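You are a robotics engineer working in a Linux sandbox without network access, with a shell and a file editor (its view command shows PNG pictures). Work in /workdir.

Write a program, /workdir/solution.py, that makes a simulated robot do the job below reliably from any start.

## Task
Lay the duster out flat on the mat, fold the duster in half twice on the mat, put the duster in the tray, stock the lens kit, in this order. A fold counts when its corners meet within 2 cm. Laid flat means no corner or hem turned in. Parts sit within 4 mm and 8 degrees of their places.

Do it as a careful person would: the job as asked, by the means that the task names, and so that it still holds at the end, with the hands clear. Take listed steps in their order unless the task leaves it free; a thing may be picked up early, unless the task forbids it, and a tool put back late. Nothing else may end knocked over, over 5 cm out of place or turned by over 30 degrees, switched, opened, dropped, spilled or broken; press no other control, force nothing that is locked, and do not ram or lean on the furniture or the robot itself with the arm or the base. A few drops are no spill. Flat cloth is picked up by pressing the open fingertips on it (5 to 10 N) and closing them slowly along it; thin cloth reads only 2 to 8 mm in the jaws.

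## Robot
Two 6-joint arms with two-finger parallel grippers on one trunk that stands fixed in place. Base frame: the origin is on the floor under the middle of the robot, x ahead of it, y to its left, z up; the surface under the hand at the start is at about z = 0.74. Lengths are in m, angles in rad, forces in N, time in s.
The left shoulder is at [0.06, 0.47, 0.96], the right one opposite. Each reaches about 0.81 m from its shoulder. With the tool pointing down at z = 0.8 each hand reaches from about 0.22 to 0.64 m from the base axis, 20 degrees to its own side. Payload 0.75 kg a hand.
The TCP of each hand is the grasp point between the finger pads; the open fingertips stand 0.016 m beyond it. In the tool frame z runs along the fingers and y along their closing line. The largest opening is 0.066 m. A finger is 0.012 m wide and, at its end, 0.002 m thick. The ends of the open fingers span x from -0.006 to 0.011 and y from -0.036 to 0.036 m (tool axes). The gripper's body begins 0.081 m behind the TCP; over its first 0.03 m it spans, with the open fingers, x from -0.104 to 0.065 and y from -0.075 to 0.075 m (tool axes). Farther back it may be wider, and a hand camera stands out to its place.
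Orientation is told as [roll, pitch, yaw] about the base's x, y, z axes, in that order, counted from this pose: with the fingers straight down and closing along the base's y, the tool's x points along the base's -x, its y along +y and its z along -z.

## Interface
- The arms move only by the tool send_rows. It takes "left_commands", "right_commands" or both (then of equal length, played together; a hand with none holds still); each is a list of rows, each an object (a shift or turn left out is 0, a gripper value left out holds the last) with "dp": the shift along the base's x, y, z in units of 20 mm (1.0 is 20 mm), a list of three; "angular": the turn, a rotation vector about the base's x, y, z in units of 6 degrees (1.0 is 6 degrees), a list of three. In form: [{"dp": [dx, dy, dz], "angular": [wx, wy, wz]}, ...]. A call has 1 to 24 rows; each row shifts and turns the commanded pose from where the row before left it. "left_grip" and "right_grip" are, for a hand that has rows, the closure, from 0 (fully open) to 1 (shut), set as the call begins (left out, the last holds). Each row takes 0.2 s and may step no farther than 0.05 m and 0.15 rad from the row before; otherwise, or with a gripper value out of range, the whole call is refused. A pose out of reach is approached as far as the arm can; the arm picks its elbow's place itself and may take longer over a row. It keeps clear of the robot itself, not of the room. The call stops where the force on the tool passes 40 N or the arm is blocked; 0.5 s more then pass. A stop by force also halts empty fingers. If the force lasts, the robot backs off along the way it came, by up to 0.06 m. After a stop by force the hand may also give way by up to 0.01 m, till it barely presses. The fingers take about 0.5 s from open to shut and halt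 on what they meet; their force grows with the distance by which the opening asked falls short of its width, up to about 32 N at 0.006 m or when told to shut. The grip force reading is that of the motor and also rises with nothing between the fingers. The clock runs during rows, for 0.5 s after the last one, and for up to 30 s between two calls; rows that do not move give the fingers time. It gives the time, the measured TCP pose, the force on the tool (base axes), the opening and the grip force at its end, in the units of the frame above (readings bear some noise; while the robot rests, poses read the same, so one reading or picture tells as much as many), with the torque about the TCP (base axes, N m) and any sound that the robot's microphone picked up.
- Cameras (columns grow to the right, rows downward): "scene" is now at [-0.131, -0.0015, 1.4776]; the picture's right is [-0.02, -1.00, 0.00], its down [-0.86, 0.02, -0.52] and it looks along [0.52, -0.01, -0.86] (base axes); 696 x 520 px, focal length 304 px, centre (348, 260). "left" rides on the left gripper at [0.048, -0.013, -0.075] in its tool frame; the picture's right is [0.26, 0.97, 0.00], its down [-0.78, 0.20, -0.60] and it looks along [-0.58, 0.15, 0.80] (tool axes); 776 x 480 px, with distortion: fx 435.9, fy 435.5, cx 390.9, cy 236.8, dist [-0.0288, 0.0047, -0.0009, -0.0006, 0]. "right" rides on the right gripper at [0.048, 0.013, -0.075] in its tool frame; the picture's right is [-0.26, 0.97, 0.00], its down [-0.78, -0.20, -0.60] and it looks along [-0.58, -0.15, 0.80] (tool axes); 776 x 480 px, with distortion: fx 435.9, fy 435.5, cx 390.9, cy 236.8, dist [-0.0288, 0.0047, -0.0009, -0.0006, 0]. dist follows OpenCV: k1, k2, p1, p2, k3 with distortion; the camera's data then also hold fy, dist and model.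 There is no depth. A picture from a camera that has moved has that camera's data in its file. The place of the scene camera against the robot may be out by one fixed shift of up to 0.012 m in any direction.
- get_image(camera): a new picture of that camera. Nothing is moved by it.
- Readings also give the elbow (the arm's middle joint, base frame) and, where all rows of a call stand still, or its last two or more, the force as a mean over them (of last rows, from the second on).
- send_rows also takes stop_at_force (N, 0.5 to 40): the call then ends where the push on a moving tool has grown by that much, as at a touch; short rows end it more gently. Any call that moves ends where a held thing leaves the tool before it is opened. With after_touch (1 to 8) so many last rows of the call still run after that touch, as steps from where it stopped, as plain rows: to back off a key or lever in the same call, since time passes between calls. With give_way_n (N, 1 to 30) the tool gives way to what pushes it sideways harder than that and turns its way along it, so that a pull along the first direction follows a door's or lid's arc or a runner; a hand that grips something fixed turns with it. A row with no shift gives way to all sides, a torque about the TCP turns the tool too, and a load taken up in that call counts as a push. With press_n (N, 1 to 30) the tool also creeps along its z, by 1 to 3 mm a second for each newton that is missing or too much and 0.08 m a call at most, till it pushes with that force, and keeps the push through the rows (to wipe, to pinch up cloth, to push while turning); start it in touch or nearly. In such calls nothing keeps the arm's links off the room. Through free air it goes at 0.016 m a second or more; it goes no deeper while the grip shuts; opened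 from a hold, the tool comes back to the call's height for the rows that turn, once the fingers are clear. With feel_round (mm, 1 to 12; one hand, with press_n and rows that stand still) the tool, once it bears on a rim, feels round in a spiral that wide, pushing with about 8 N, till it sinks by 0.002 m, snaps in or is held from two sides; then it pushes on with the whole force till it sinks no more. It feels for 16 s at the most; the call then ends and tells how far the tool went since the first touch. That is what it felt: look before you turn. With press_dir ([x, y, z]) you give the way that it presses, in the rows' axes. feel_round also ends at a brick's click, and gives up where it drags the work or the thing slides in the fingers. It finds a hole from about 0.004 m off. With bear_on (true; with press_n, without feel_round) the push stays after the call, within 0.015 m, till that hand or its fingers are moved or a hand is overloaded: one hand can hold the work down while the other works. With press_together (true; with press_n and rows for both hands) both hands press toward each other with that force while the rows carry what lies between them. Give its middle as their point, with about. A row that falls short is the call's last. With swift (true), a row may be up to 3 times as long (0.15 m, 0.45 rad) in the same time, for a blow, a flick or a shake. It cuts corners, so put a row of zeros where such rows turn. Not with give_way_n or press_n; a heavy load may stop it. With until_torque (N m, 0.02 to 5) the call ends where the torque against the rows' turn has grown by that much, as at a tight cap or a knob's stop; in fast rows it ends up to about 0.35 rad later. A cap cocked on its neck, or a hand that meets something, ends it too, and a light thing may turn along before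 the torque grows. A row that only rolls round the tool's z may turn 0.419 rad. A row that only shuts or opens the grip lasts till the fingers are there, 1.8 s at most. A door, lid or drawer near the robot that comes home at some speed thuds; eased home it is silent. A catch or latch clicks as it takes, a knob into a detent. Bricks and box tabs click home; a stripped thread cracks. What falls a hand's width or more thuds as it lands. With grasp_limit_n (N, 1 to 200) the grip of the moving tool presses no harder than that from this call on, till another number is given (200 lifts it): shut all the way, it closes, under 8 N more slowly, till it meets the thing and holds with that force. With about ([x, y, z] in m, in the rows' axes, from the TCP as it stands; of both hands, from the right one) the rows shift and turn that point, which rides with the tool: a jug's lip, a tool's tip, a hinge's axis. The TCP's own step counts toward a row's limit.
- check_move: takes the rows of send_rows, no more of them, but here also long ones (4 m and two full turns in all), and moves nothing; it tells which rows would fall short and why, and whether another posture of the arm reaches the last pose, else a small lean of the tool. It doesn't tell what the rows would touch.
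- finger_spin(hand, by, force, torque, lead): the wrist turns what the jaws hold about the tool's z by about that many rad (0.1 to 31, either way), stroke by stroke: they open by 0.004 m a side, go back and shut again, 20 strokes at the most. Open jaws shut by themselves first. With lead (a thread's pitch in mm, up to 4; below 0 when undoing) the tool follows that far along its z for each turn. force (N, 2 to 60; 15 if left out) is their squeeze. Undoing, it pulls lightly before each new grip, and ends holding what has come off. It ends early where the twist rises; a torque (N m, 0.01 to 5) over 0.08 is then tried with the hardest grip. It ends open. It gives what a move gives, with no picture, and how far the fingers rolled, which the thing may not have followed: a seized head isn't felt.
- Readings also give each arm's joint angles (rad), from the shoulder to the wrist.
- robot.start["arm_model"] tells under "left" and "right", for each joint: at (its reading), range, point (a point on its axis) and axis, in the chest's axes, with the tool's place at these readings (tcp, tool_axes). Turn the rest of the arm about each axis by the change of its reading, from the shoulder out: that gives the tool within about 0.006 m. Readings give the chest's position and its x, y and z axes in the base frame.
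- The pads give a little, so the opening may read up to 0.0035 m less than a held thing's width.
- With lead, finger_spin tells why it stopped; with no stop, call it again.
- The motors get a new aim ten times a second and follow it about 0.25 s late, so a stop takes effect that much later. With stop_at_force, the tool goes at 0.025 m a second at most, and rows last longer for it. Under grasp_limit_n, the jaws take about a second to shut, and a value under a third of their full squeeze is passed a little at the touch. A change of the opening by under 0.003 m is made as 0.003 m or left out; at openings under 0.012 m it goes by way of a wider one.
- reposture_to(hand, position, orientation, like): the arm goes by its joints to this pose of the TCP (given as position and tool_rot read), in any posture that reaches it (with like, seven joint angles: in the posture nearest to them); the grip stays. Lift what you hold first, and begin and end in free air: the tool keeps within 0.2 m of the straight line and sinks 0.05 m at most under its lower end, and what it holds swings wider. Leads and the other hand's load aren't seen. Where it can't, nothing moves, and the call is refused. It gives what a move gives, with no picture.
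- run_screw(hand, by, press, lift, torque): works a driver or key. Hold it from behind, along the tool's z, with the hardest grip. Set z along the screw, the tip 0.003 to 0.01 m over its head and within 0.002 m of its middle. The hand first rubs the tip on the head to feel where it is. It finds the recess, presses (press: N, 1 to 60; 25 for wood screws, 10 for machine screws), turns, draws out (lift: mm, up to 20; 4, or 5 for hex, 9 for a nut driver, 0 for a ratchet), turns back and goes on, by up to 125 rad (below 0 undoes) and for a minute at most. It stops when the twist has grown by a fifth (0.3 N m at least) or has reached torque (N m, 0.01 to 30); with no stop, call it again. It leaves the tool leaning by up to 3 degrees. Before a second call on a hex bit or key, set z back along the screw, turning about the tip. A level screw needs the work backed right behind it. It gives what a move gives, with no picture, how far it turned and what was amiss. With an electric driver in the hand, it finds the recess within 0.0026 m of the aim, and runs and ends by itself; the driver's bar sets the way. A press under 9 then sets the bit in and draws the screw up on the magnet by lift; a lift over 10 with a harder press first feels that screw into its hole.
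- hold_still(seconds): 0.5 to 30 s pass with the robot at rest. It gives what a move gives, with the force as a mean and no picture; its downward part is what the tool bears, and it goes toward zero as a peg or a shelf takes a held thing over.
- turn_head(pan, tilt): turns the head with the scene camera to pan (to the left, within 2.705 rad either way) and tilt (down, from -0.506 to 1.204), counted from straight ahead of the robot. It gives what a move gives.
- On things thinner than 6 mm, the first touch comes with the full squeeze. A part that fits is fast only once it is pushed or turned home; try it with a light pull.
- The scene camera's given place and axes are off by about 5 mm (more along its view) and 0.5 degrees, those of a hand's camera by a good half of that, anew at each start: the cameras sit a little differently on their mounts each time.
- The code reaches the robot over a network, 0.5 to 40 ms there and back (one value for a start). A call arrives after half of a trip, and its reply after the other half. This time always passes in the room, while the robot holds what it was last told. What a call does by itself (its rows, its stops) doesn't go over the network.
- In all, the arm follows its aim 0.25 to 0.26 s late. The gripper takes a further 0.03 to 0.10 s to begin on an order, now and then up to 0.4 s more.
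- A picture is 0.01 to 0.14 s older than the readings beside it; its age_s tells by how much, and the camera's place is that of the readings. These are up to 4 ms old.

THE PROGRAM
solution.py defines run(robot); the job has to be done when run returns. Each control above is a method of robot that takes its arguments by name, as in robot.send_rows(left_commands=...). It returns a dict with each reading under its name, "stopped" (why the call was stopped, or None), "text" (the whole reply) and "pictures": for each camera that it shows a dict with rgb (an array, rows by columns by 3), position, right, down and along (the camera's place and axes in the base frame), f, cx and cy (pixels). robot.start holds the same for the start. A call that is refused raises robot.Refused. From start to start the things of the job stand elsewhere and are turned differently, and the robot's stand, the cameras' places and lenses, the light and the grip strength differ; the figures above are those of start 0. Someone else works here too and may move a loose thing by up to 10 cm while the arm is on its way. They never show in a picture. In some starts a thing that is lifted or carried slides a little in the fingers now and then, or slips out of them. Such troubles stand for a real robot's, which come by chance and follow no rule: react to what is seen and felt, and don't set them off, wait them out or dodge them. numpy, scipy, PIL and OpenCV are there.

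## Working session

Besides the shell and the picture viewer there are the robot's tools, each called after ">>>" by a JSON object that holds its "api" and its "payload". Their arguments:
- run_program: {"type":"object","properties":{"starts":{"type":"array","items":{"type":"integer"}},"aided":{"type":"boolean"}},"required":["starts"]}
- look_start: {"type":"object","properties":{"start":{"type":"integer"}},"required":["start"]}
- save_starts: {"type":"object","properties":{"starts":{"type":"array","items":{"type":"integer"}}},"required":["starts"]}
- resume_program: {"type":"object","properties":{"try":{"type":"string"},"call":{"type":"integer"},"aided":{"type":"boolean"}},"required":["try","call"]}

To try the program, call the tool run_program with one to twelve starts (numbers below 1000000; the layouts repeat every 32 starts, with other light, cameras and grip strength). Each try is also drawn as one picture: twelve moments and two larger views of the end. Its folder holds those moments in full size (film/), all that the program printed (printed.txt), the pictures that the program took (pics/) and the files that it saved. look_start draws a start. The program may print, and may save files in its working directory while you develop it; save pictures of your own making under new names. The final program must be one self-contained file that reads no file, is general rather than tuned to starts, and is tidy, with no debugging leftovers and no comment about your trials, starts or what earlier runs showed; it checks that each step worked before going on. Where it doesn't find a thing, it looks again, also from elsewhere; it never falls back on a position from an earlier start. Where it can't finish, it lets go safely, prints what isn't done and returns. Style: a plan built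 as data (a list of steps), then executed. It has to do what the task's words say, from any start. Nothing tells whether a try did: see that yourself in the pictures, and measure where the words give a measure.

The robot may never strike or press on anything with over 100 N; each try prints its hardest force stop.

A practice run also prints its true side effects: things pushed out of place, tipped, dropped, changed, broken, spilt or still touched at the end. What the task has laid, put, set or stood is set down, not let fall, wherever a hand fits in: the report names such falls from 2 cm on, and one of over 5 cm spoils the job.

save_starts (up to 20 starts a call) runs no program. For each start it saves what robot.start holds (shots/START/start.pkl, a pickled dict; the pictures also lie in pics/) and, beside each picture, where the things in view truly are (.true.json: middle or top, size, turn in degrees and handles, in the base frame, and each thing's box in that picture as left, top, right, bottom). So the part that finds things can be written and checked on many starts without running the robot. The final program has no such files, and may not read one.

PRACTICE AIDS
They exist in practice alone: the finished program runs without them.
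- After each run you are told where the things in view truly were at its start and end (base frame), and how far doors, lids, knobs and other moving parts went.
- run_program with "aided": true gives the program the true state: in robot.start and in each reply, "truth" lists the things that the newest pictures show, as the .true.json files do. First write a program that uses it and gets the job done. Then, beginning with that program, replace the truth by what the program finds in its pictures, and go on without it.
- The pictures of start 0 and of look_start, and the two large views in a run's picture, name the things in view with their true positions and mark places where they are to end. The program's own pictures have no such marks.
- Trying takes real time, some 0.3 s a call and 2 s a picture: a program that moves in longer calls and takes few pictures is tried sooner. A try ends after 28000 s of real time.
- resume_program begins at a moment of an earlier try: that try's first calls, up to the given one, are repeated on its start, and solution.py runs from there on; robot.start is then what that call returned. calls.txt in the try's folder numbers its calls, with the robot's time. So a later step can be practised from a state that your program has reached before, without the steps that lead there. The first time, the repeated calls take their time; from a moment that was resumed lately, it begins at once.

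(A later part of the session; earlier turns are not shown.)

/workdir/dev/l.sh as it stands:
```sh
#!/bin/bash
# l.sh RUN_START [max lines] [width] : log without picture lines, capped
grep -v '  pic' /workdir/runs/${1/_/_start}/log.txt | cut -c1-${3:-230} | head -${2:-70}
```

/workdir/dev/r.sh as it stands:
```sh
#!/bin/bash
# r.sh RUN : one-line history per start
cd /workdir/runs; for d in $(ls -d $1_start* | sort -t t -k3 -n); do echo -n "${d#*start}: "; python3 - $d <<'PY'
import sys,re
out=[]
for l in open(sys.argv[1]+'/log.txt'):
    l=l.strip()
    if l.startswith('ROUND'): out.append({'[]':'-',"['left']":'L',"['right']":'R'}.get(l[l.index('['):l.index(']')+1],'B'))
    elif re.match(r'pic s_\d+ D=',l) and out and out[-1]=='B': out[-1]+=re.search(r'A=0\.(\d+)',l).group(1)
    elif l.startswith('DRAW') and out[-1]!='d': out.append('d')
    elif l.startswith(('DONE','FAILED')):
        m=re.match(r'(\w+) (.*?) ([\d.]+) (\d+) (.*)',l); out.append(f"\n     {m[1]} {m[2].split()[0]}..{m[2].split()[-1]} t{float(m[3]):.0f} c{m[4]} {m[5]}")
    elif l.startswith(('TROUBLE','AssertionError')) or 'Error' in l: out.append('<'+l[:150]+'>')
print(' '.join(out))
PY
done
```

>>> {"api": "run_program", "payload": {"starts": [0,1,2,3,4,5,6,8,12,13,14,30], "aided": true}}

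```text
start 0: the program ran to its end; ended at 184 s after 139 calls; force stops 0; side effects: lens cloth is still touched; picture: runs/069_start0/film.png
truly, at the start (base frame, m): duster middle [0.465, 0.035, 0.756], its own corners [[0.46, 0.122, 0.741], [0.512, 0.048, 0.754], [0.449, -0.105, 0.743], [0.418, 0.025, 0.745]], 19% lying open; mat top [0.463, 0.089, 0.741], turned -90.0 degrees; tray top [0.403, -0.236, 0.744], turned -90.0 degrees; lens spray bottle middle [0.498, -0.416, 0.788], turned -163.0 degrees; lens brush middle [0.546, -0.381, 0.79], turned -57.0 degrees; air blower middle [0.737, -0.421, 0.79], turned 53.0 degrees; swab tube middle [0.309, -0.417, 0.78], turned 154.0 degrees; tray middle [0.435, -0.236, 0.752], turned -90.0 degrees
truly, at the end (base frame, m): duster middle [0.365, -0.097, 1.354], its own corners [[0.406, -0.04, 1.186], [0.342, -0.115, 1.411], [0.403, -0.193, 1.262], [0.398, -0.067, 1.396]], 13% lying open; mat top [0.463, 0.089, 0.741], turned -90.0 degrees; tray top [0.403, -0.236, 0.744], turned -90.0 degrees; lens spray bottle middle [0.498, -0.416, 0.788], turned -163.0 degrees; lens brush middle [0.546, -0.381, 0.79], turned -57.0 degrees; air blower middle [0.737, -0.421, 0.79], turned 53.0 degrees; swab tube middle [0.309, -0.417, 0.78], turned 154.0 degrees
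EXC

start 1: the program ran to its end; ended at 169 s after 139 calls; force stops 0; side effects: lens cloth is still touched; picture: runs/069_start1/film.png
truly, at the start (base frame, m): duster middle [0.448, 0.166, 0.763], its own corners [[0.369, 0.222, 0.741], [0.459, 0.182, 0.742], [0.532, 0.06, 0.741], [0.54, 0.192, 0.742]], 20% lying open; mat top [0.463, 0.189, 0.741], turned -90.0 degrees; tray top [0.403, -0.136, 0.744], turned -90.0 degrees; lens spray bottle middle [0.439, -0.324, 0.788], turned 95.0 degrees; lens brush middle [0.584, -0.278, 0.79], turned -62.0 degrees; air blower middle [0.647, -0.208, 0.79], turned 89.0 degrees; swab tube middle [0.651, -0.292, 0.78], turned 47.0 degrees; tray middle [0.435, -0.136, 0.752], turned -90.0 degrees
truly, at the end (base frame, m): duster middle [0.403, 0.119, 0.763], its own corners [[0.365, 0.087, 0.747], [0.449, 0.148, 0.741], [0.343, 0.062, 0.753], [0.435, 0.084, 0.741]], 14% lying open; tray top [0.403, -0.136, 0.744], turned -90.0 degrees; lens spray bottle middle [0.439, -0.324, 0.788], turned 95.0 degrees; lens brush middle [0.584, -0.278, 0.79], turned -62.0 degrees; air blower middle [0.647, -0.208, 0.79], turned 89.0 degrees; swab tube middle [0.651, -0.292, 0.78], turned 47.0 degrees; tray middle [0.435, -0.136, 0.752], turned -90.0 degrees; thumb nut middle [0.348, 0.534, 0.747], turned -90.0 degrees; thumb nut middle [0.423, 0.534, 0.747], turned -90.0 degrees; clamp bar middle [0.538, 0.539, 0.744], turned 0.0 degrees; thumb nut middle [0.383, 0.599, 0.747], turned -90.0 degrees
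EXC

start 2: the program ran to its end; ended at 180 s after 139 calls; force stops 0; side effects: lens cloth is still touched; picture: runs/069_start2/film.png
truly, at the start (base frame, m): duster middle [0.551, 0.108, 0.761], its own corners [[0.515, 0.182, 0.741], [0.577, 0.123, 0.75], [0.607, -0.019, 0.741], [0.642, 0.106, 0.741]], 22% lying open; mat top [0.513, 0.089, 0.741], turned -90.0 degrees; tray top [0.453, -0.236, 0.744], turned -90.0 degrees; lens spray bottle middle [0.444, -0.391, 0.788], turned 132.0 degrees; lens brush middle [0.662, -0.441, 0.79], turned -110.0 degrees; air blower middle [0.713, -0.398, 0.79], turned -99.0 degrees; swab tube middle [0.37, -0.423, 0.78], turned 1.0 degrees; tray middle [0.485, -0.236, 0.752], turned -90.0 degrees
truly, at the end (base frame, m): duster middle [0.378, 0.067, 1.29], its own corners [[0.396, -0.013, 1.326], [0.407, -0.003, 1.381], [0.397, 0.074, 1.159], [0.36, 0.155, 1.119]], 11% lying open; mat top [0.513, 0.089, 0.741], turned -90.0 degrees; tray top [0.453, -0.236, 0.744], turned -90.0 degrees; lens spray bottle middle [0.444, -0.391, 0.788], turned 132.0 degrees; lens brush middle [0.662, -0.441, 0.79], turned -110.0 degrees; air blower middle [0.713, -0.398, 0.79], turned -99.0 degrees; swab tube middle [0.37, -0.423, 0.78], turned 1.0 degrees
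EXC

start 3: the program ran to its end; ended at 148 s after 139 calls; force stops 0; side effects: lens cloth is still touched; picture: runs/069_start3/film.png
truly, at the start (base frame, m): duster middle [0.411, 0.043, 0.76], its own corners [[0.383, 0.104, 0.741], [0.418, 0.064, 0.759], [0.461, -0.078, 0.742], [0.361, 0.016, 0.746]], 20% lying open; mat top [0.463, 0.089, 0.741], turned -90.0 degrees; tray top [0.403, -0.236, 0.744], turned -90.0 degrees; lens spray bottle middle [0.622, -0.447, 0.788], turned 27.0 degrees; lens brush middle [0.629, -0.357, 0.79], turned -71.0 degrees; air blower middle [0.317, -0.422, 0.79], turned -60.0 degrees; swab tube middle [0.501, -0.386, 0.78], turned 1.0 degrees; tray middle [0.435, -0.236, 0.752], turned -90.0 degrees
truly, at the end (base frame, m): duster middle [0.399, 0.052, 1.345], its own corners [[0.446, 0.001, 1.238], [0.421, 0.089, 1.235], [0.372, 0.001, 1.283], [0.421, 0.076, 1.399]], 9% lying open; mat top [0.463, 0.089, 0.741], turned -90.0 degrees; tray top [0.403, -0.236, 0.744], turned -90.0 degrees; lens spray bottle middle [0.622, -0.447, 0.788], turned 27.0 degrees; lens brush middle [0.629, -0.357, 0.79], turned -71.0 degrees; air blower middle [0.317, -0.422, 0.79], turned -60.0 degrees; swab tube middle [0.501, -0.386, 0.78], turned 1.0 degrees; leaflet middle [0.769, -0.169, 0.873], turned -90.0 degrees
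EXC

start 4: the program ran to its end; ended at 158 s after 139 calls; force stops 0; side effects: lens cloth is still touched; picture: runs/069_start4/film.png
truly, at the start (base frame, m): duster middle [0.477, 0.146, 0.76], its own corners [[0.47, 0.228, 0.741], [0.515, 0.163, 0.741], [0.456, 0.003, 0.743], [0.536, 0.152, 0.742]], 21% lying open; mat top [0.463, 0.189, 0.741], turned -90.0 degrees; tray top [0.403, -0.136, 0.744], turned -90.0 degrees; lens spray bottle middle [0.651, -0.227, 0.788], turned -163.0 degrees; lens brush middle [0.651, -0.314, 0.79], turned -60.0 degrees; air blower middle [0.402, -0.309, 0.79], turned -78.0 degrees; swab tube middle [0.541, -0.339, 0.78], turned -107.0 degrees; tray middle [0.435, -0.136, 0.752], turned -90.0 degrees
truly, at the end (base frame, m): duster middle [0.345, 0.214, 0.749], its own corners [[0.289, 0.432, 0.741], [0.5, 0.202, 0.742], [0.274, 0.008, 0.78], [0.462, 0.207, 0.742]], 51% lying open; mat top [0.463, 0.189, 0.741], turned -90.0 degrees; lens spray bottle middle [0.651, -0.227, 0.788], turned -163.0 degrees; lens brush middle [0.651, -0.314, 0.79], turned -60.0 degrees; swab tube middle [0.541, -0.339, 0.78], turned -107.0 degrees; tray middle [0.435, -0.136, 0.752], turned -90.0 degrees; thumb nut middle [0.423, 0.534, 0.747], turned -90.0 degrees; clamp bar middle [0.538, 0.539, 0.744], turned 0.0 degrees; thumb nut middle [0.348, 0.534, 0.747], turned -90.0 degrees; thumb nut middle [0.383, 0.599, 0.747], turned -90.0 degrees; lens wipe carton middle [0.883, 0.299, 0.757], turned -87.0 degrees; leaflet middle [0.802, -0.095, 0.873], turned -95.0 degrees; supply module middle [0.473, 0.644, 0.761], turned -95.0 degrees; backup battery middle [0.573, 0.644, 0.761], turned -86.0 degrees
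EXC

start 5: the program ran to its end; ended at 158 s after 139 calls; force stops 0; side effects: lens cloth is still touched; picture: runs/069_start5/film.png
truly, at the start (base frame, m): duster middle [0.408, 0.177, 0.761], its own corners [[0.355, 0.236, 0.741], [0.423, 0.199, 0.752], [0.508, 0.087, 0.741], [0.47, 0.186, 0.748]], 18% lying open; mat top [0.463, 0.189, 0.741], turned -90.0 degrees; tray top [0.403, -0.136, 0.744], turned -90.0 degrees; lens spray bottle middle [0.314, -0.331, 0.788], turned -83.0 degrees; lens brush middle [0.646, -0.291, 0.79], turned -87.0 degrees; air blower middle [0.58, -0.361, 0.79], turned -106.0 degrees; swab tube middle [0.619, -0.131, 0.78], turned -168.0 degrees; tray middle [0.435, -0.136, 0.752], turned -90.0 degrees
truly, at the end (base frame, m): duster middle [0.371, -0.07, 1.29], its own corners [[0.412, -0.102, 1.408], [0.395, -0.073, 1.379], [0.422, -0.054, 1.144], [0.43, -0.061, 1.152]], 10% lying open; mat top [0.463, 0.189, 0.741], turned -90.0 degrees; tray top [0.403, -0.136, 0.744], turned -90.0 degrees; lens spray bottle middle [0.314, -0.331, 0.788], turned -83.0 degrees; lens brush middle [0.646, -0.291, 0.79], turned -87.0 degrees; air blower middle [0.58, -0.361, 0.79], turned -106.0 degrees; swab tube middle [0.619, -0.131, 0.78], turned -168.0 degrees; tray middle [0.435, -0.136, 0.752], turned -90.0 degrees
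EXC

start 6: the program ran to its end; ended at 173 s after 139 calls; force stops 0; side effects: lens cloth is still touched; picture: runs/069_start6/film.png
truly, at the start (base frame, m): duster middle [0.441, 0.149, 0.764], its own corners [[0.418, 0.224, 0.741], [0.467, 0.159, 0.741], [0.434, 0.009, 0.742], [0.503, 0.154, 0.741]], 20% lying open; tray top [0.403, -0.136, 0.744], turned -90.0 degrees; lens spray bottle middle [0.379, -0.305, 0.788], turned -79.0 degrees; lens brush middle [0.687, -0.238, 0.79], turned -116.0 degrees; air blower middle [0.324, -0.383, 0.79], turned -56.0 degrees; swab tube middle [0.498, -0.342, 0.78], turned 172.0 degrees; tray middle [0.435, -0.136, 0.752], turned -90.0 degrees; leaflet middle [0.794, 0.01, 0.873], turned -88.0 degrees; thumb nut middle [0.423, 0.534, 0.747], turned -90.0 degrees; thumb nut middle [0.348, 0.534, 0.747], turned -90.0 degrees
truly, at the end (base frame, m): duster middle [0.389, -0.079, 1.274], its own corners [[0.426, -0.072, 1.185], [0.404, -0.128, 1.409], [0.361, -0.107, 1.207], [0.405, -0.045, 1.091]], 15% lying open; mat top [0.463, 0.189, 0.741], turned -90.0 degrees; tray top [0.403, -0.136, 0.744], turned -90.0 degrees; lens spray bottle middle [0.379, -0.305, 0.788], turned -79.0 degrees; lens brush middle [0.687, -0.238, 0.79], turned -116.0 degrees; air blower middle [0.324, -0.383, 0.79], turned -56.0 degrees; swab tube middle [0.498, -0.342, 0.78], turned 172.0 degrees; tray middle [0.435, -0.136, 0.752], turned -90.0 degrees
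EXC

start 8: the program ran to its end; ended at 168 s after 139 calls; force stops 0; side effects: lens cloth is still touched; picture: runs/069_start8/film.png
truly, at the start (base frame, m): duster middle [0.472, 0.224, 0.763], its own corners [[0.415, 0.292, 0.741], [0.484, 0.229, 0.746], [0.571, 0.125, 0.741], [0.444, 0.181, 0.741]], 19% lying open; mat top [0.513, 0.239, 0.741], turned -90.0 degrees; tray top [0.453, -0.086, 0.744], turned -90.0 degrees; lens spray bottle middle [0.515, -0.265, 0.788], turned -111.0 degrees; lens brush middle [0.654, -0.163, 0.79], turned -59.0 degrees; air blower middle [0.416, -0.238, 0.79], turned 22.0 degrees; swab tube middle [0.534, -0.32, 0.78], turned -174.0 degrees; tray middle [0.485, -0.086, 0.752], turned -90.0 degrees
truly, at the end (base frame, m): duster middle [0.357, 0.226, 0.808], its own corners [[0.488, 0.367, 0.741], [0.324, 0.377, 0.901], [0.324, 0.068, 0.904], [0.438, 0.07, 0.748]], 48% lying open; mat top [0.513, 0.239, 0.741], turned -90.0 degrees; tray top [0.453, -0.086, 0.744], turned -90.0 degrees; lens spray bottle middle [0.515, -0.265, 0.788], turned -111.0 degrees; lens brush middle [0.654, -0.163, 0.79], turned -59.0 degrees; air blower middle [0.416, -0.238, 0.79], turned 22.0 degrees; tray middle [0.485, -0.086, 0.752], turned -90.0 degrees; thumb nut middle [0.473, 0.584, 0.747], turned -90.0 degrees; thumb nut middle [0.433, 0.649, 0.747], turned -90.0 degrees; screw terminal middle [0.373, 0.734, 0.756], turned -90.0 degrees; supply module middle [0.523, 0.694, 0.761], turned -95.0 degrees; screw terminal middle [0.373, 0.766, 0.756], turned -90.0 degrees
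EXC

start 12: the program ran to its end; ended at 170 s after 139 calls; force stops 0; side effects: lens cloth is still touched; picture: runs/069_start12/film.png
truly, at the start (base frame, m): duster middle [0.391, 0.083, 0.762], its own corners [[0.373, 0.175, 0.741], [0.422, 0.103, 0.742], [0.36, -0.069, 0.741], [0.452, 0.092, 0.741]], 22% lying open; mat top [0.463, 0.139, 0.741], turned -90.0 degrees; tray top [0.403, -0.186, 0.744], turned -90.0 degrees; lens spray bottle middle [0.618, -0.238, 0.788], turned -127.0 degrees; lens brush middle [0.716, -0.339, 0.79], turned -85.0 degrees; air blower middle [0.48, -0.356, 0.79], turned 139.0 degrees; swab tube middle [0.376, -0.4, 0.78], turned -12.0 degrees; tray middle [0.435, -0.186, 0.752], turned -90.0 degrees
truly, at the end (base frame, m): duster middle [0.36, -0.073, 1.237], its own corners [[0.346, -0.122, 1.03], [0.407, -0.057, 1.154], [0.393, -0.117, 1.398], [0.415, -0.085, 1.198]], 8% lying open; mat top [0.463, 0.139, 0.741], turned -90.0 degrees; tray top [0.403, -0.186, 0.744], turned -90.0 degrees; lens spray bottle middle [0.618, -0.238, 0.788], turned -127.0 degrees; lens brush middle [0.716, -0.339, 0.79], turned -85.0 degrees; air blower middle [0.48, -0.356, 0.79], turned 139.0 degrees; swab tube middle [0.376, -0.4, 0.78], turned -12.0 degrees; tray middle [0.435, -0.186, 0.752], turned -90.0 degrees
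EXC

start 13: the program ran to its end; ended at 175 s after 139 calls; force stops 0; side effects: lens cloth is still touched; picture: runs/069_start13/film.png
truly, at the start (base frame, m): duster middle [0.402, 0.168, 0.76], its own corners [[0.36, 0.245, 0.741], [0.426, 0.196, 0.742], [0.459, 0.042, 0.741], [0.376, 0.138, 0.764]], 18% lying open; mat top [0.463, 0.189, 0.741], turned -90.0 degrees; tray top [0.403, -0.136, 0.744], turned -90.0 degrees; lens spray bottle middle [0.365, -0.346, 0.788], turned -77.0 degrees; lens brush middle [0.664, -0.28, 0.79], turned -52.0 degrees; air blower middle [0.678, -0.135, 0.79], turned 143.0 degrees; swab tube middle [0.306, -0.293, 0.78], turned 82.0 degrees; tray middle [0.435, -0.136, 0.752], turned -90.0 degrees
truly, at the end (base frame, m): duster middle [0.363, -0.065, 1.25], its own corners [[0.338, -0.096, 1.039], [0.369, -0.106, 1.195], [0.398, -0.138, 1.416], [0.42, -0.102, 1.194]], 9% lying open; mat top [0.463, 0.189, 0.741], turned -90.0 degrees; tray top [0.403, -0.136, 0.744], turned -90.0 degrees; lens spray bottle middle [0.365, -0.346, 0.788], turned -77.0 degrees; lens brush middle [0.664, -0.28, 0.79], turned -52.0 degrees; air blower middle [0.678, -0.135, 0.79], turned 143.0 degrees; swab tube middle [0.306, -0.293, 0.78], turned 82.0 degrees; thumb nut middle [0.348, 0.534, 0.747], turned -90.0 degrees; thumb nut middle [0.423, 0.534, 0.747], turned -90.0 degrees; thumb nut middle [0.383, 0.599, 0.747], turned -90.0 degrees; screw terminal middle [0.323, 0.684, 0.756], turned -90.0 degrees; screw terminal middle [0.323, 0.716, 0.756], turned -90.0 degrees; supply module middle [0.473, 0.644, 0.761], turned -95.0 degrees; clamp bar middle [0.538, 0.539, 0.744], turned 0.0 degrees
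EXC

start 14: the program ran to its end; ended at 170 s after 139 calls; force stops 0; side effects: none; picture: runs/069_start14/film.png
truly, at the start (base frame, m): duster middle [0.509, 0.165, 0.761], its own corners [[0.508, 0.244, 0.741], [0.549, 0.175, 0.741], [0.508, 0.023, 0.741], [0.456, 0.162, 0.742]], 20% lying open; mat top [0.463, 0.189, 0.741], turned -90.0 degrees; tray top [0.403, -0.136, 0.744], turned -90.0 degrees; lens spray bottle middle [0.441, -0.347, 0.788], turned 104.0 degrees; lens brush middle [0.614, -0.277, 0.79], turned -124.0 degrees; air blower middle [0.531, -0.345, 0.79], turned -158.0 degrees; swab tube middle [0.404, -0.297, 0.78], turned -96.0 degrees; tray middle [0.435, -0.136, 0.752], turned -90.0 degrees
truly, at the end (base frame, m): duster middle [0.351, 0.127, 0.767], its own corners [[0.433, 0.165, 0.741], [0.362, 0.07, 0.772], [0.375, 0.13, 0.749], [0.36, 0.109, 0.741]], 16% lying open; mat top [0.463, 0.189, 0.741], turned -90.0 degrees; tray top [0.403, -0.136, 0.744], turned -90.0 degrees; lens spray bottle middle [0.441, -0.347, 0.788], turned 104.0 degrees; lens brush middle [0.614, -0.277, 0.79], turned -124.0 degrees; air blower middle [0.531, -0.345, 0.79], turned -158.0 degrees; swab tube middle [0.404, -0.297, 0.78], turned -96.0 degrees; thumb nut middle [0.348, 0.534, 0.747], turned -90.0 degrees; thumb nut middle [0.423, 0.534, 0.747], turned -90.0 degrees; thumb nut middle [0.383, 0.599, 0.747], turned -90.0 degrees; screw terminal middle [0.323, 0.684, 0.756], turned -90.0 degrees; screw terminal middle [0.323, 0.716, 0.756], turned -90.0 degrees; supply module middle [0.473, 0.644, 0.761], turned -95.0 degrees; tray middle [0.435, -0.136, 0.752], turned -90.0 degrees; clamp bar middle [0.538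, 0.539, 0.744], turned 0.0 degrees
EXC

start 30: the program ran to its end; ended at 169 s after 139 calls; force stops 0; side effects: lens cloth is still touched; picture: runs/069_start30/film.png
truly, at the start (base frame, m): duster middle [0.494, 0.23, 0.762], its own corners [[0.465, 0.326, 0.741], [0.517, 0.25, 0.758], [0.569, 0.114, 0.741], [0.407, 0.165, 0.746]], 24% lying open; mat top [0.463, 0.289, 0.741], turned -90.0 degrees; tray top [0.403, -0.036, 0.744], turned -90.0 degrees; lens spray bottle middle [0.296, -0.193, 0.788], turned 57.0 degrees; lens brush middle [0.572, -0.243, 0.79], turned -87.0 degrees; air blower middle [0.407, -0.235, 0.79], turned -28.0 degrees; swab tube middle [0.505, -0.21, 0.78], turned -75.0 degrees; tray middle [0.435, -0.036, 0.752], turned -90.0 degrees
truly, at the end (base frame, m): duster middle [0.387, 0.053, 1.275], its own corners [[0.392, 0.066, 1.266], [0.41, 0.068, 1.405], [0.385, 0.076, 1.132], [0.358, 0.046, 1.099]], 11% lying open; mat top [0.463, 0.289, 0.741], turned -90.0 degrees; tray top [0.403, -0.036, 0.744], turned -90.0 degrees; lens spray bottle middle [0.296, -0.193, 0.788], turned 57.0 degrees; lens brush middle [0.572, -0.243, 0.79], turned -87.0 degrees; air blower middle [0.407, -0.235, 0.79], turned -28.0 degrees; swab tube middle [0.505, -0.21, 0.78], turned -75.0 degrees; tray middle [0.435, -0.036, 0.752], turned -90.0 degrees
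EXC
```

```bash
cd /workdir; dev/r.sh 069 | cut -c1-200; for s in 0 1 2 3 4 5 6 8 12 13 14 30; do echo "== $s"; grep -E '^(TIP|AIR)' runs/069_start$s/log.txt | sed -E 's/\[[^]]*\]$//' | cut -c1-150 | head -8; done
```

```text
0: - L R L R <AssertionError: too many calls>
1: - L R - <AssertionError: too many calls>
2: - L - L <AssertionError: too many calls>
3: - L <AssertionError: too many calls>
4: - L R B045 <AssertionError: too many calls>
5: - L R <AssertionError: too many calls>
6: - - - - - L R <AssertionError: too many calls>
8: - L R B049 B083 <AssertionError: too many calls>
12: - L R L R <AssertionError: too many calls>
13: - L R L R <AssertionError: too many calls>
14: - L R - <AssertionError: too many calls>
30: - L - L <AssertionError: too many calls>
== 0
TIP [0.395, 0.043, 1.077] [-0.003, -0.003, -0.005] [0.211, 0.179] 0.0001 0.044 
AIR right 0.0016 31.6 [2, 23] [-0.001, -0.014, -0.019] 0.3285
TIP [0.4, 0.008, 0.988] [-0.016, -0.007, 0.002] [0.141, 0.118] 0.0556 0.0456 
AIR left 0.0 25.8 [0, 49] [-0.002, 0.048, -0.011] 0.4001
TIP [0.377, -0.121, 1.082] [0.003, 0.14, -0.089] [0.306, 0.295] 0.044 0.07 
AIR left 0.0016 30.2 [3, 59] [-0.004, 0.054, 0.022] 0.3061
TIP [0.333, 0.113, 1.309] [-0.027, -0.033, -0.196] [0.634, 0.501] 0.0406 0.05 
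AIR right 0.0023 30.3 [3, 10] [-0.001, 0.01, 0.002] 0.1124
== 1
TIP [0.365, 0.034, 1.167] [0.001, -0.004, -0.004] [0.219, 0.17] 0.0018 0.0424 
AIR right 0.0 24.5 [2, 48] [-0.0, -0.044, -0.018] 0.2296
TIP [0.368, 0.13, 1.229] [-0.008, -0.108, -0.065] [0.336, 0.327] 0.0529 0.0759 
AIR right 0.0009 0.3 [3, 111] [-0.024, -0.106, 0.024] 0.1757
TIP [0.366, 0.024, 1.164] [0.003, 0.001, -0.0] [0.191, 0.168] 0.0763 0.0434 
AIR right 0.0019 11.5 [2, 54] [0.008, -0.041, -0.034] 0.2101
TIP [0.506, -0.002, 0.944] [-0.15, -0.062, 0.076] [0.158, 0.152] 0.0194 0.0205 
AIR left 0.0 25.9 [0, 162] [-0.147, -0.035, 0.059] 0.455
== 2
TIP [0.373, 0.029, 1.169] [0.002, -0.001, 0.001] [0.195, 0.17] 0.0779 0.0508 
AIR right 0.0 26.7 [2, 42] [0.003, -0.039, -0.017] 0.2303
TIP [0.375, 0.122, 1.238] [-0.013, -0.103, -0.066] [0.376, 0.379] 0.0298 0.0763 
AIR right 0.0 19.8 [3, 21] [-0.0, -0.021, -0.001] 0.1706
TIP [0.367, 0.128, 1.24] [-0.006, -0.107, -0.067] [0.408, 0.4] 0.0384 0.0794 
AIR right 0.0 20.0 [3, 11] [0.0, -0.01, -0.004] 0.1698
TIP [0.36, 0.123, 1.113] [0.001, -0.003, -0.004] [0.299, 0.263] 0.001 0.0278 
AIR right 0.0013 32.7 [3, 12] [0.0, 0.006, -0.01] 0.3017
== 3
TIP [0.61, 0.157, 1.168] [-0.191, -0.068, 0.068] [1.08, 1.066] 0.0232 0.0205 
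AIR right 0.0 26.0 [0, 154] [-0.129, -0.057, 0.061] 0.2963
TIP [0.579, 0.038, 1.157] [-0.159, 0.051, 0.079] [0.109, 0.108] 0.0043 0.023 
AIR right 0.0 25.5 [0, 154] [-0.13, -0.06, 0.056] 0.2927
TIP [0.683, 0.157, 1.147] [-0.262, -0.067, 0.089] [0.717, 0.717] 0.0162 0.0369 
== 4
TIP [0.391, -0.01, 1.053] [-0.011, 0.056, 0.022] [0.096, 0.08] 0.0709 0.0425 
AIR right 0.0 25.8 [2, 34] [-0.018, 0.029, 0.003] 0.3477
TIP [0.393, 0.129, 1.125] [-0.013, -0.083, -0.05] [0.383, 0.395] 0.0289 0.063 
AIR right 0.0 27.6 [2, 77] [-0.014, -0.039, -0.065] 0.2754
TIP [0.38, 0.032, 1.08] [-0.005, -0.002, -0.005] [0.201, 0.163] 0.002 0.0688 
AIR right 0.0017 32.8 [2, 38] [-0.01, -0.008, -0.036] 0.3027
TIP [0.361, 0.001, 1.013] [-0.007, -0.025, 0.007] [0.115, 0.06] 0.0826 0.0269 
AIR left 0.0014 33.3 [0, 8] [-0.002, -0.0, -0.008] 0.3812
== 5
TIP [0.392, 0.032, 1.113] [-0.035, 0.025, -0.009] [0.212, 0.184] 0.0531 0.0611 
AIR right 0.0025 21.8 [0, 30] [0.007, -0.003, -0.029] 0.2861
TIP [0.395, 0.018, 1.056] [0.026, -0.072, 0.088] [-1.407, -1.405] 0.0339 0.0301 
AIR left 0.0 17.4 [2, 82] [0.012, -0.045, 0.068] 0.3434
TIP [0.612, -0.174, 0.925] [-0.191, 0.12, 0.219] [1.001, 1.011] 0.0134 0.0478 
AIR left 0.0 17.4 [2, 250] [-0.154, 0.019, 0.197] 0.5006
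== 6
TIP [0.364, 0.082, 1.048] [0.001, -0.062, -0.033] [0.272, 0.238] 0.0736 0.0406 
AIR right 0.0 25.4 [2, 79] [0.053, -0.005, 0.058] 0.3477
TIP [0.362, -0.02, 1.001] [-0.006, 0.034, 0.012] [0.152, 0.129] 0.094 0.042 
AIR right 0.0 25.1 [1, 21] [-0.013, 0.009, -0.014] 0.39
TIP [0.356, 0.056, 1.036] [0.003, -0.038, -0.022] [0.24, 0.213] 0.0817 0.0627 
AIR right 0.0017 33.5 [1, 55] [0.002, -0.021, -0.051] 0.3405
TIP [0.409, -0.009, 1.088] [-0.012, -0.029, 0.002] [0.152, 0.131] 0.0317 0.0505 
AIR left 0.001 33.3 [3, 22] [-0.009, -0.009, -0.017] 0.3128
== 8
TIP [0.4, -0.008, 1.139] [-0.003, 0.081, 0.02] [0.117, 0.109] 0.0698 0.0096 
AIR right 0.0 26.0 [2, 54] [-0.007, 0.053, 0.001] 0.2524
TIP [0.403, 0.06, 1.159] [-0.006, 0.012, 0.0] [0.204, 0.211] 0.0661 0.0146 
AIR right 0.0017 30.2 [2, 25] [-0.005, -0.011, -0.022] 0.2218
TIP [0.395, -0.011, 1.008] [-0.006, -0.002, 0.001] [0.169, 0.145] 0.0009 0.0249 
AIR left 0.0005 33.0 [0, 33] [-0.006, 0.028, -0.016] 0.3881
TIP [0.393, -0.01, 1.009] [-0.005, -0.004, 0.001] [0.164, 0.146] 0.001 0.0268 
AIR left 0.0012 33.0 [0, 34] [-0.005, 0.023, -0.024] 0.3797
== 12
TIP [0.363, 0.02, 1.113] [-0.009, 0.045, 0.012] [0.2, 0.162] 0.0771 0.032 
AIR right 0.0012 28.8 [2, 19] [-0.002, 0.017, -0.007] 0.2845
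TIP [0.424, -0.04, 0.981] [-0.006, 0.014, -0.005] [0.183, 0.177] 0.0009 0.0418 
AIR left 0.0 22.5 [0, 71] [-0.005, 0.069, -0.018] 0.4022
TIP [0.421, -0.051, 1.0] [-0.001, 0.034, -0.022] [0.224, 0.204] 0.0344 0.0597 
AIR left 0.0008 29.1 [0, 77] [0.002, 0.06, -0.048] 0.3738
TIP [0.355, 0.055, 1.057] [-0.027, 0.003, -0.022] [0.247, 0.187] 0.0468 0.0351 
AIR right 0.0016 29.3 [2, 51] [-0.02, -0.023, -0.041] 0.322
== 13
TIP [0.423, 0.061, 1.254] [-0.105, 0.006, 0.003] [0.24, 0.204] 0.0284 0.0438 
AIR right 0.0019 27.0 [2, 10] [-0.004, -0.003, -0.009] 0.146
TIP [0.428, -0.003, 1.021] [-0.002, -0.003, -0.001] [0.144, 0.123] 0.0126 0.0402 
AIR left 0.0019 6.2 [0, 22] [-0.003, 0.016, -0.015] 0.3744
TIP [0.338, 0.109, 1.036] [-0.004, -0.078, -0.042] [0.302, 0.262] 0.0812 0.0484 
AIR right 0.0 22.8 [1, 98] [0.023, 0.022, 0.093] 0.3506
TIP [0.343, 0.132, 1.046] [-0.007, -0.093, -0.057] [0.415, 0.408] 0.0589 0.0586 
AIR right 0.0 25.0 [1, 84] [-0.029, -0.012, 0.078] 0.3362
== 14
TIP [0.437, 0.051, 1.157] [-0.061, -0.02, -0.012] [0.217, 0.239] 0.0248 0.0525 
AIR right 0.0 15.8 [1, 40] [-0.03, -0.015, -0.022] 0.2369
TIP [0.378, 0.114, 1.196] [-0.008, -0.084, -0.052] [0.45, 0.466] 0.0213 0.0632 
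AIR right 0.0017 18.1 [2, 24] [-0.001, 0.024, -0.001] 0.2031
TIP [0.374, -0.003, 1.091] [-0.007, -0.098, 0.043] [0.147, 0.128] 0.0641 0.044 
AIR left 0.0 15.3 [3, 76] [0.009, -0.071, 0.025] 0.3108
TIP [0.37, -0.002, 1.073] [-0.003, -0.099, 0.061] [0.14, 0.13] 0.0748 0.0475 
AIR left 0.0 15.0 [3, 79] [0.012, -0.071, 0.033] 0.319
== 30
TIP [0.416, 0.097, 1.057] [-0.006, 0.003, -0.001] [0.244, 0.239] 0.0012 0.0458 
AIR right 0.0004 33.6 [2, 26] [-0.01, -0.008, -0.022] 0.3359
TIP [0.407, 0.022, 1.016] [-0.003, 0.086, 0.038] [0.193, 0.172] 0.0544 0.0405 
AIR right 0.0 25.9 [2, 60] [0.009, 0.058, 0.013] 0.3679
TIP [0.406, 0.019, 1.017] [-0.002, 0.088, 0.038] [0.192, 0.169] 0.0548 0.0503 
AIR right 0.0 25.5 [2, 61] [0.01, 0.06, 0.003] 0.3572
TIP [0.371, -0.01, 1.078] [-0.011, 0.053, 0.021] [0.15, 0.12] 0.0765 0.0307 
```

```bash
cd /workdir; python3 dev/m.py 069_0,069_1 8 230 s,a,h
```

```text
(1840, 2245)
```

View /workdir/pics/a.png

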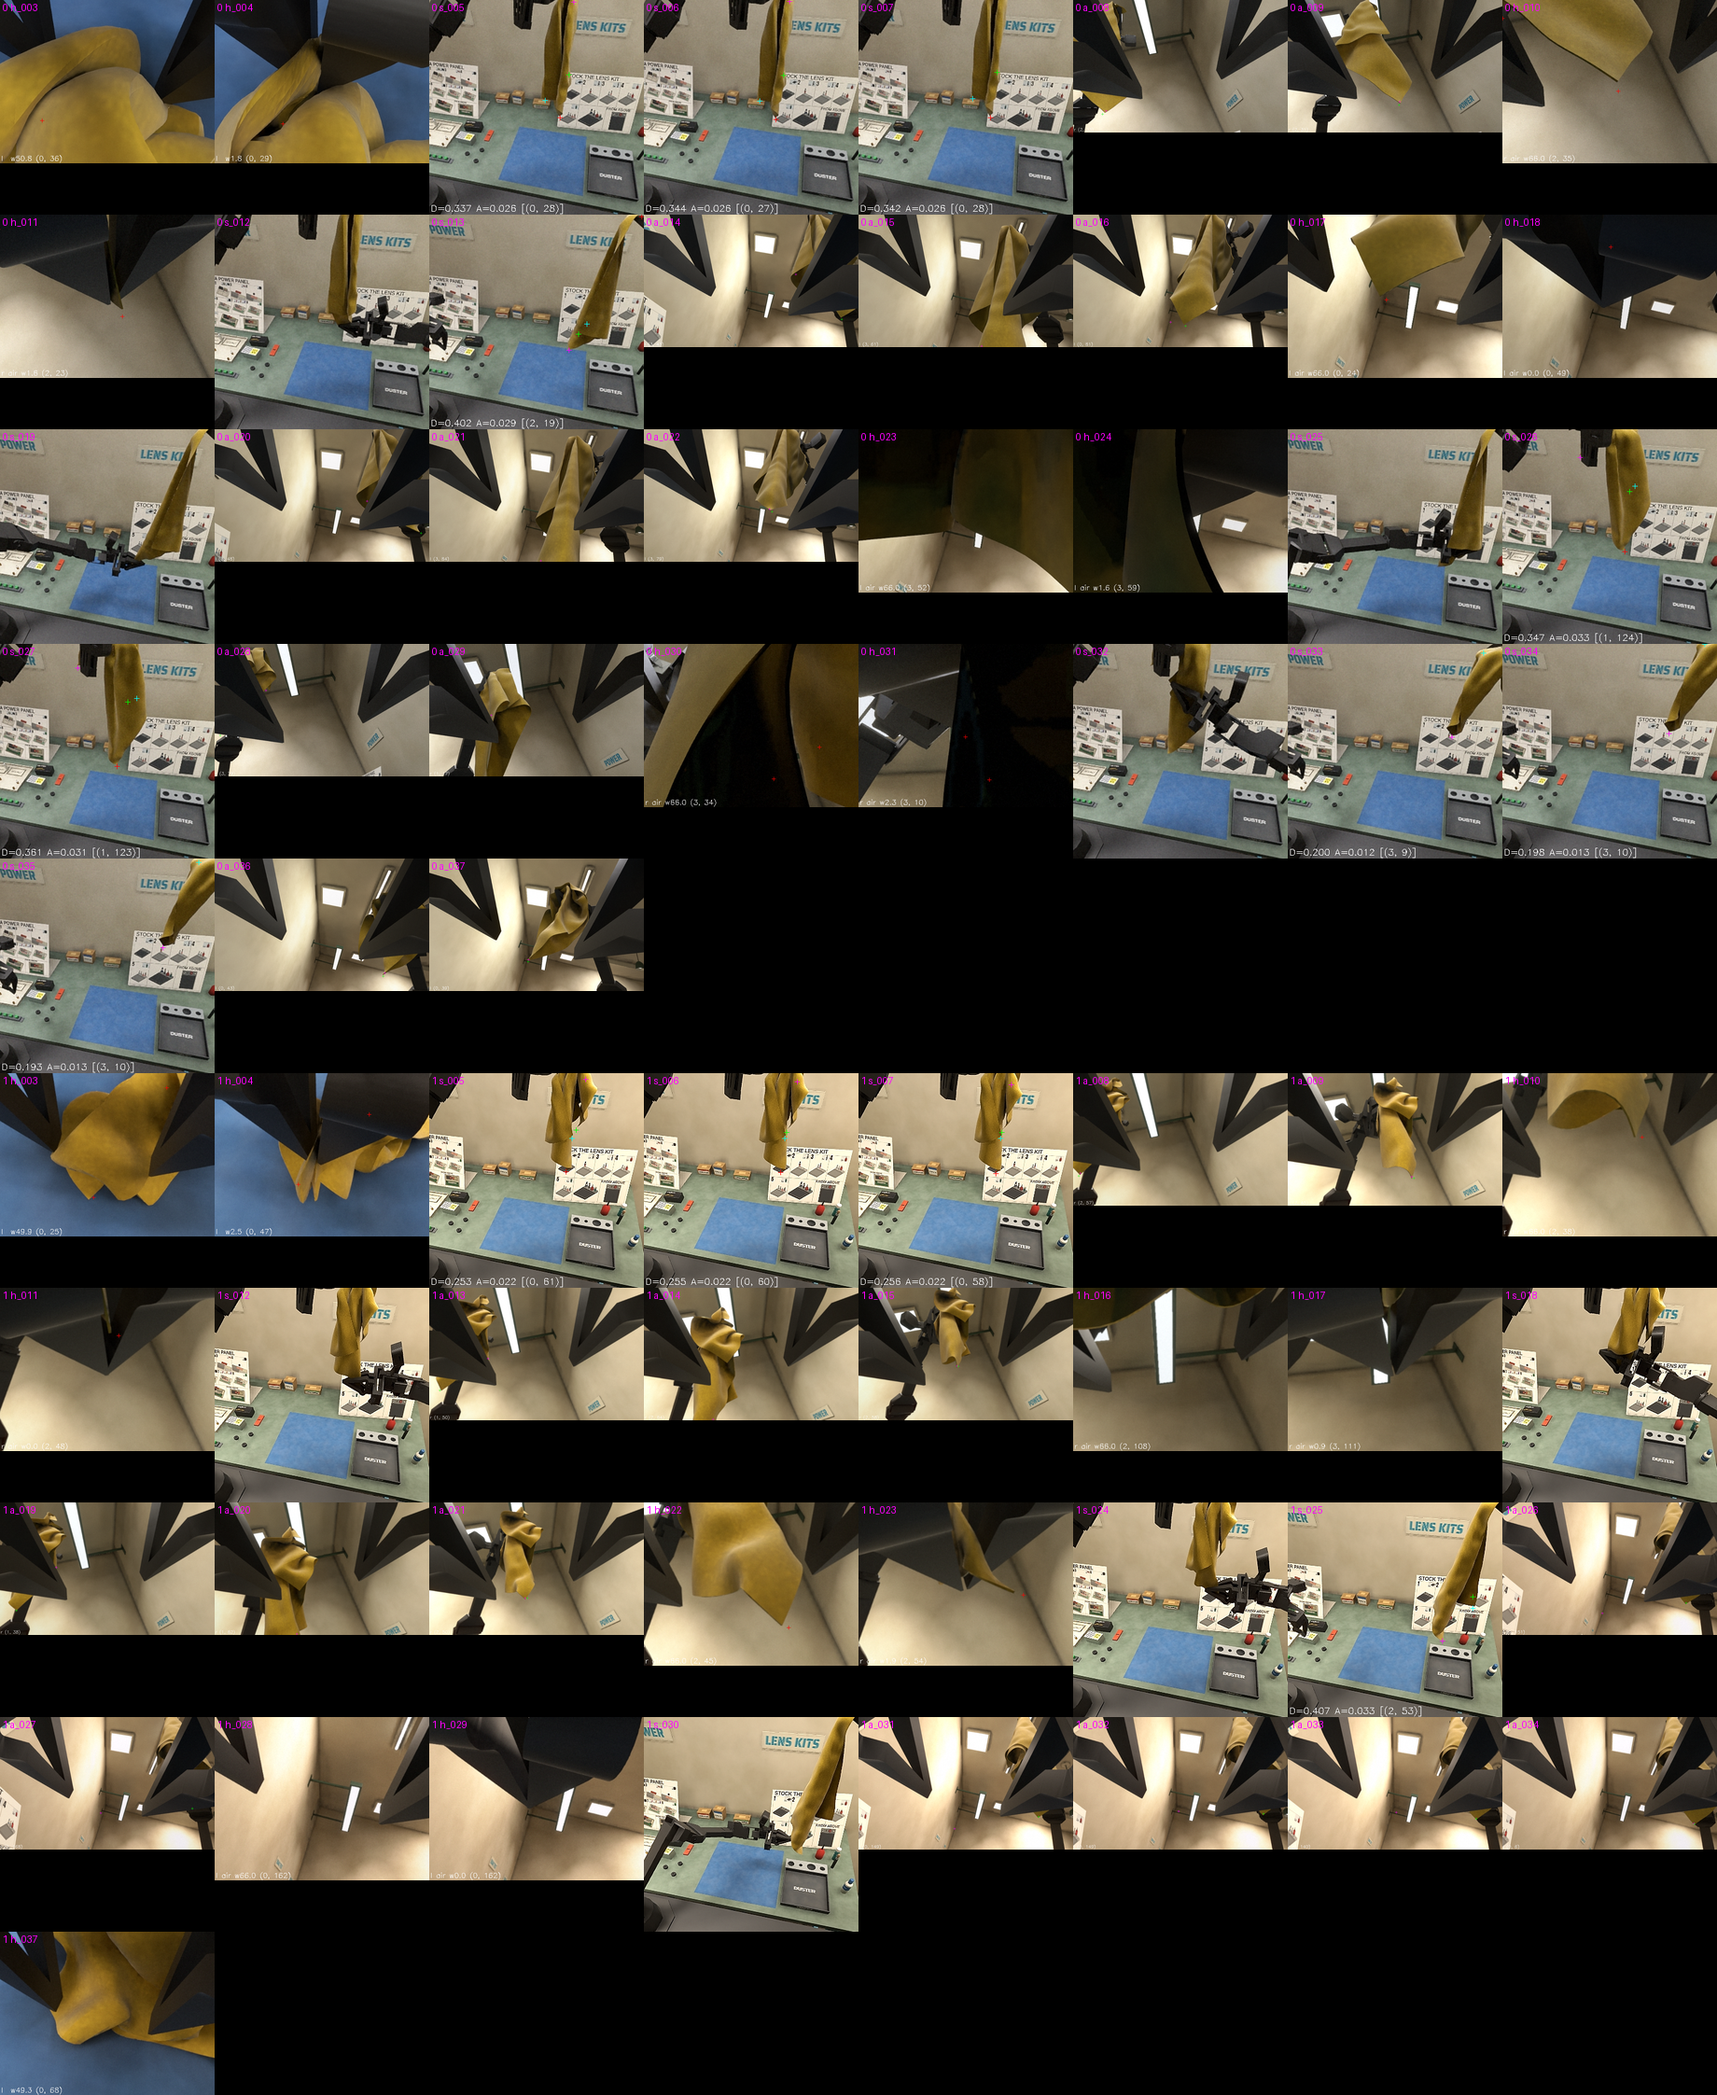

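```bash
cd /workdir; python3 dev/m.py 069_3,069_6,069_8 9 200 s,a,v,p; dev/l.sh 069_6 40 170 | grep -v '^  >'
```

```text
(1800, 1800)
OFFSETS [[3.905, -2.943, -9.055], [2.432, -4.808, -3.452]]
calibrated [0.465, 0.19] [[[0.19, -0.11, -0.1], [-19.1, -0.1, 10.8]], ['left', [-1.27, 0.08, -0.23, 3.2, -0.2, -0.23], [4.5, -2.9, -9.0]], ['right', [1.11, 0.15, -0.28, -
CAL [0.465, 0.19] {'scene': [0.0034, -0.002, -0.0018, -0.0191, -0.0001, 0.0108, -0.0, -0.0, 0.0], 'left': [-0.0221, 0.0014, -0.0041, 0.0558, -0.0036, -0.0041, 0.0045, -0.
STEP lay the duster out flat 15.9 15
ROUND 15.9 15 [] 0
TOP free A=0.0201 [[[0.418, 0.224, 0.741], [0.467, 0.159, 0.741], [0.434, 0.009, 0.742], [0.503, 0.154, 0.741]], 0.2, 0.801]
ROUND 26.3 22 [] 0
TOP free A=0.0202 [[[0.418, 0.224, 0.741], [0.467, 0.159, 0.741], [0.434, 0.009, 0.742], [0.503, 0.154, 0.741]], 0.2, 0.801]
ROUND 37.6 29 [] 0
TOP free A=0.0202 [[[0.418, 0.224, 0.741], [0.467, 0.159, 0.741], [0.434, 0.009, 0.742], [0.503, 0.154, 0.741]], 0.2, 0.801]
ROUND 48.9 36 [] 0
TOP free A=0.0202 [[[0.418, 0.224, 0.741], [0.467, 0.159, 0.741], [0.434, 0.009, 0.742], [0.503, 0.154, 0.741]], 0.2, 0.801]
ROUND 60.2 43 [] 0
TOP free A=0.0202 [[[0.418, 0.224, 0.741], [0.467, 0.159, 0.741], [0.434, 0.009, 0.742], [0.503, 0.154, 0.741]], 0.2, 0.801]
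```

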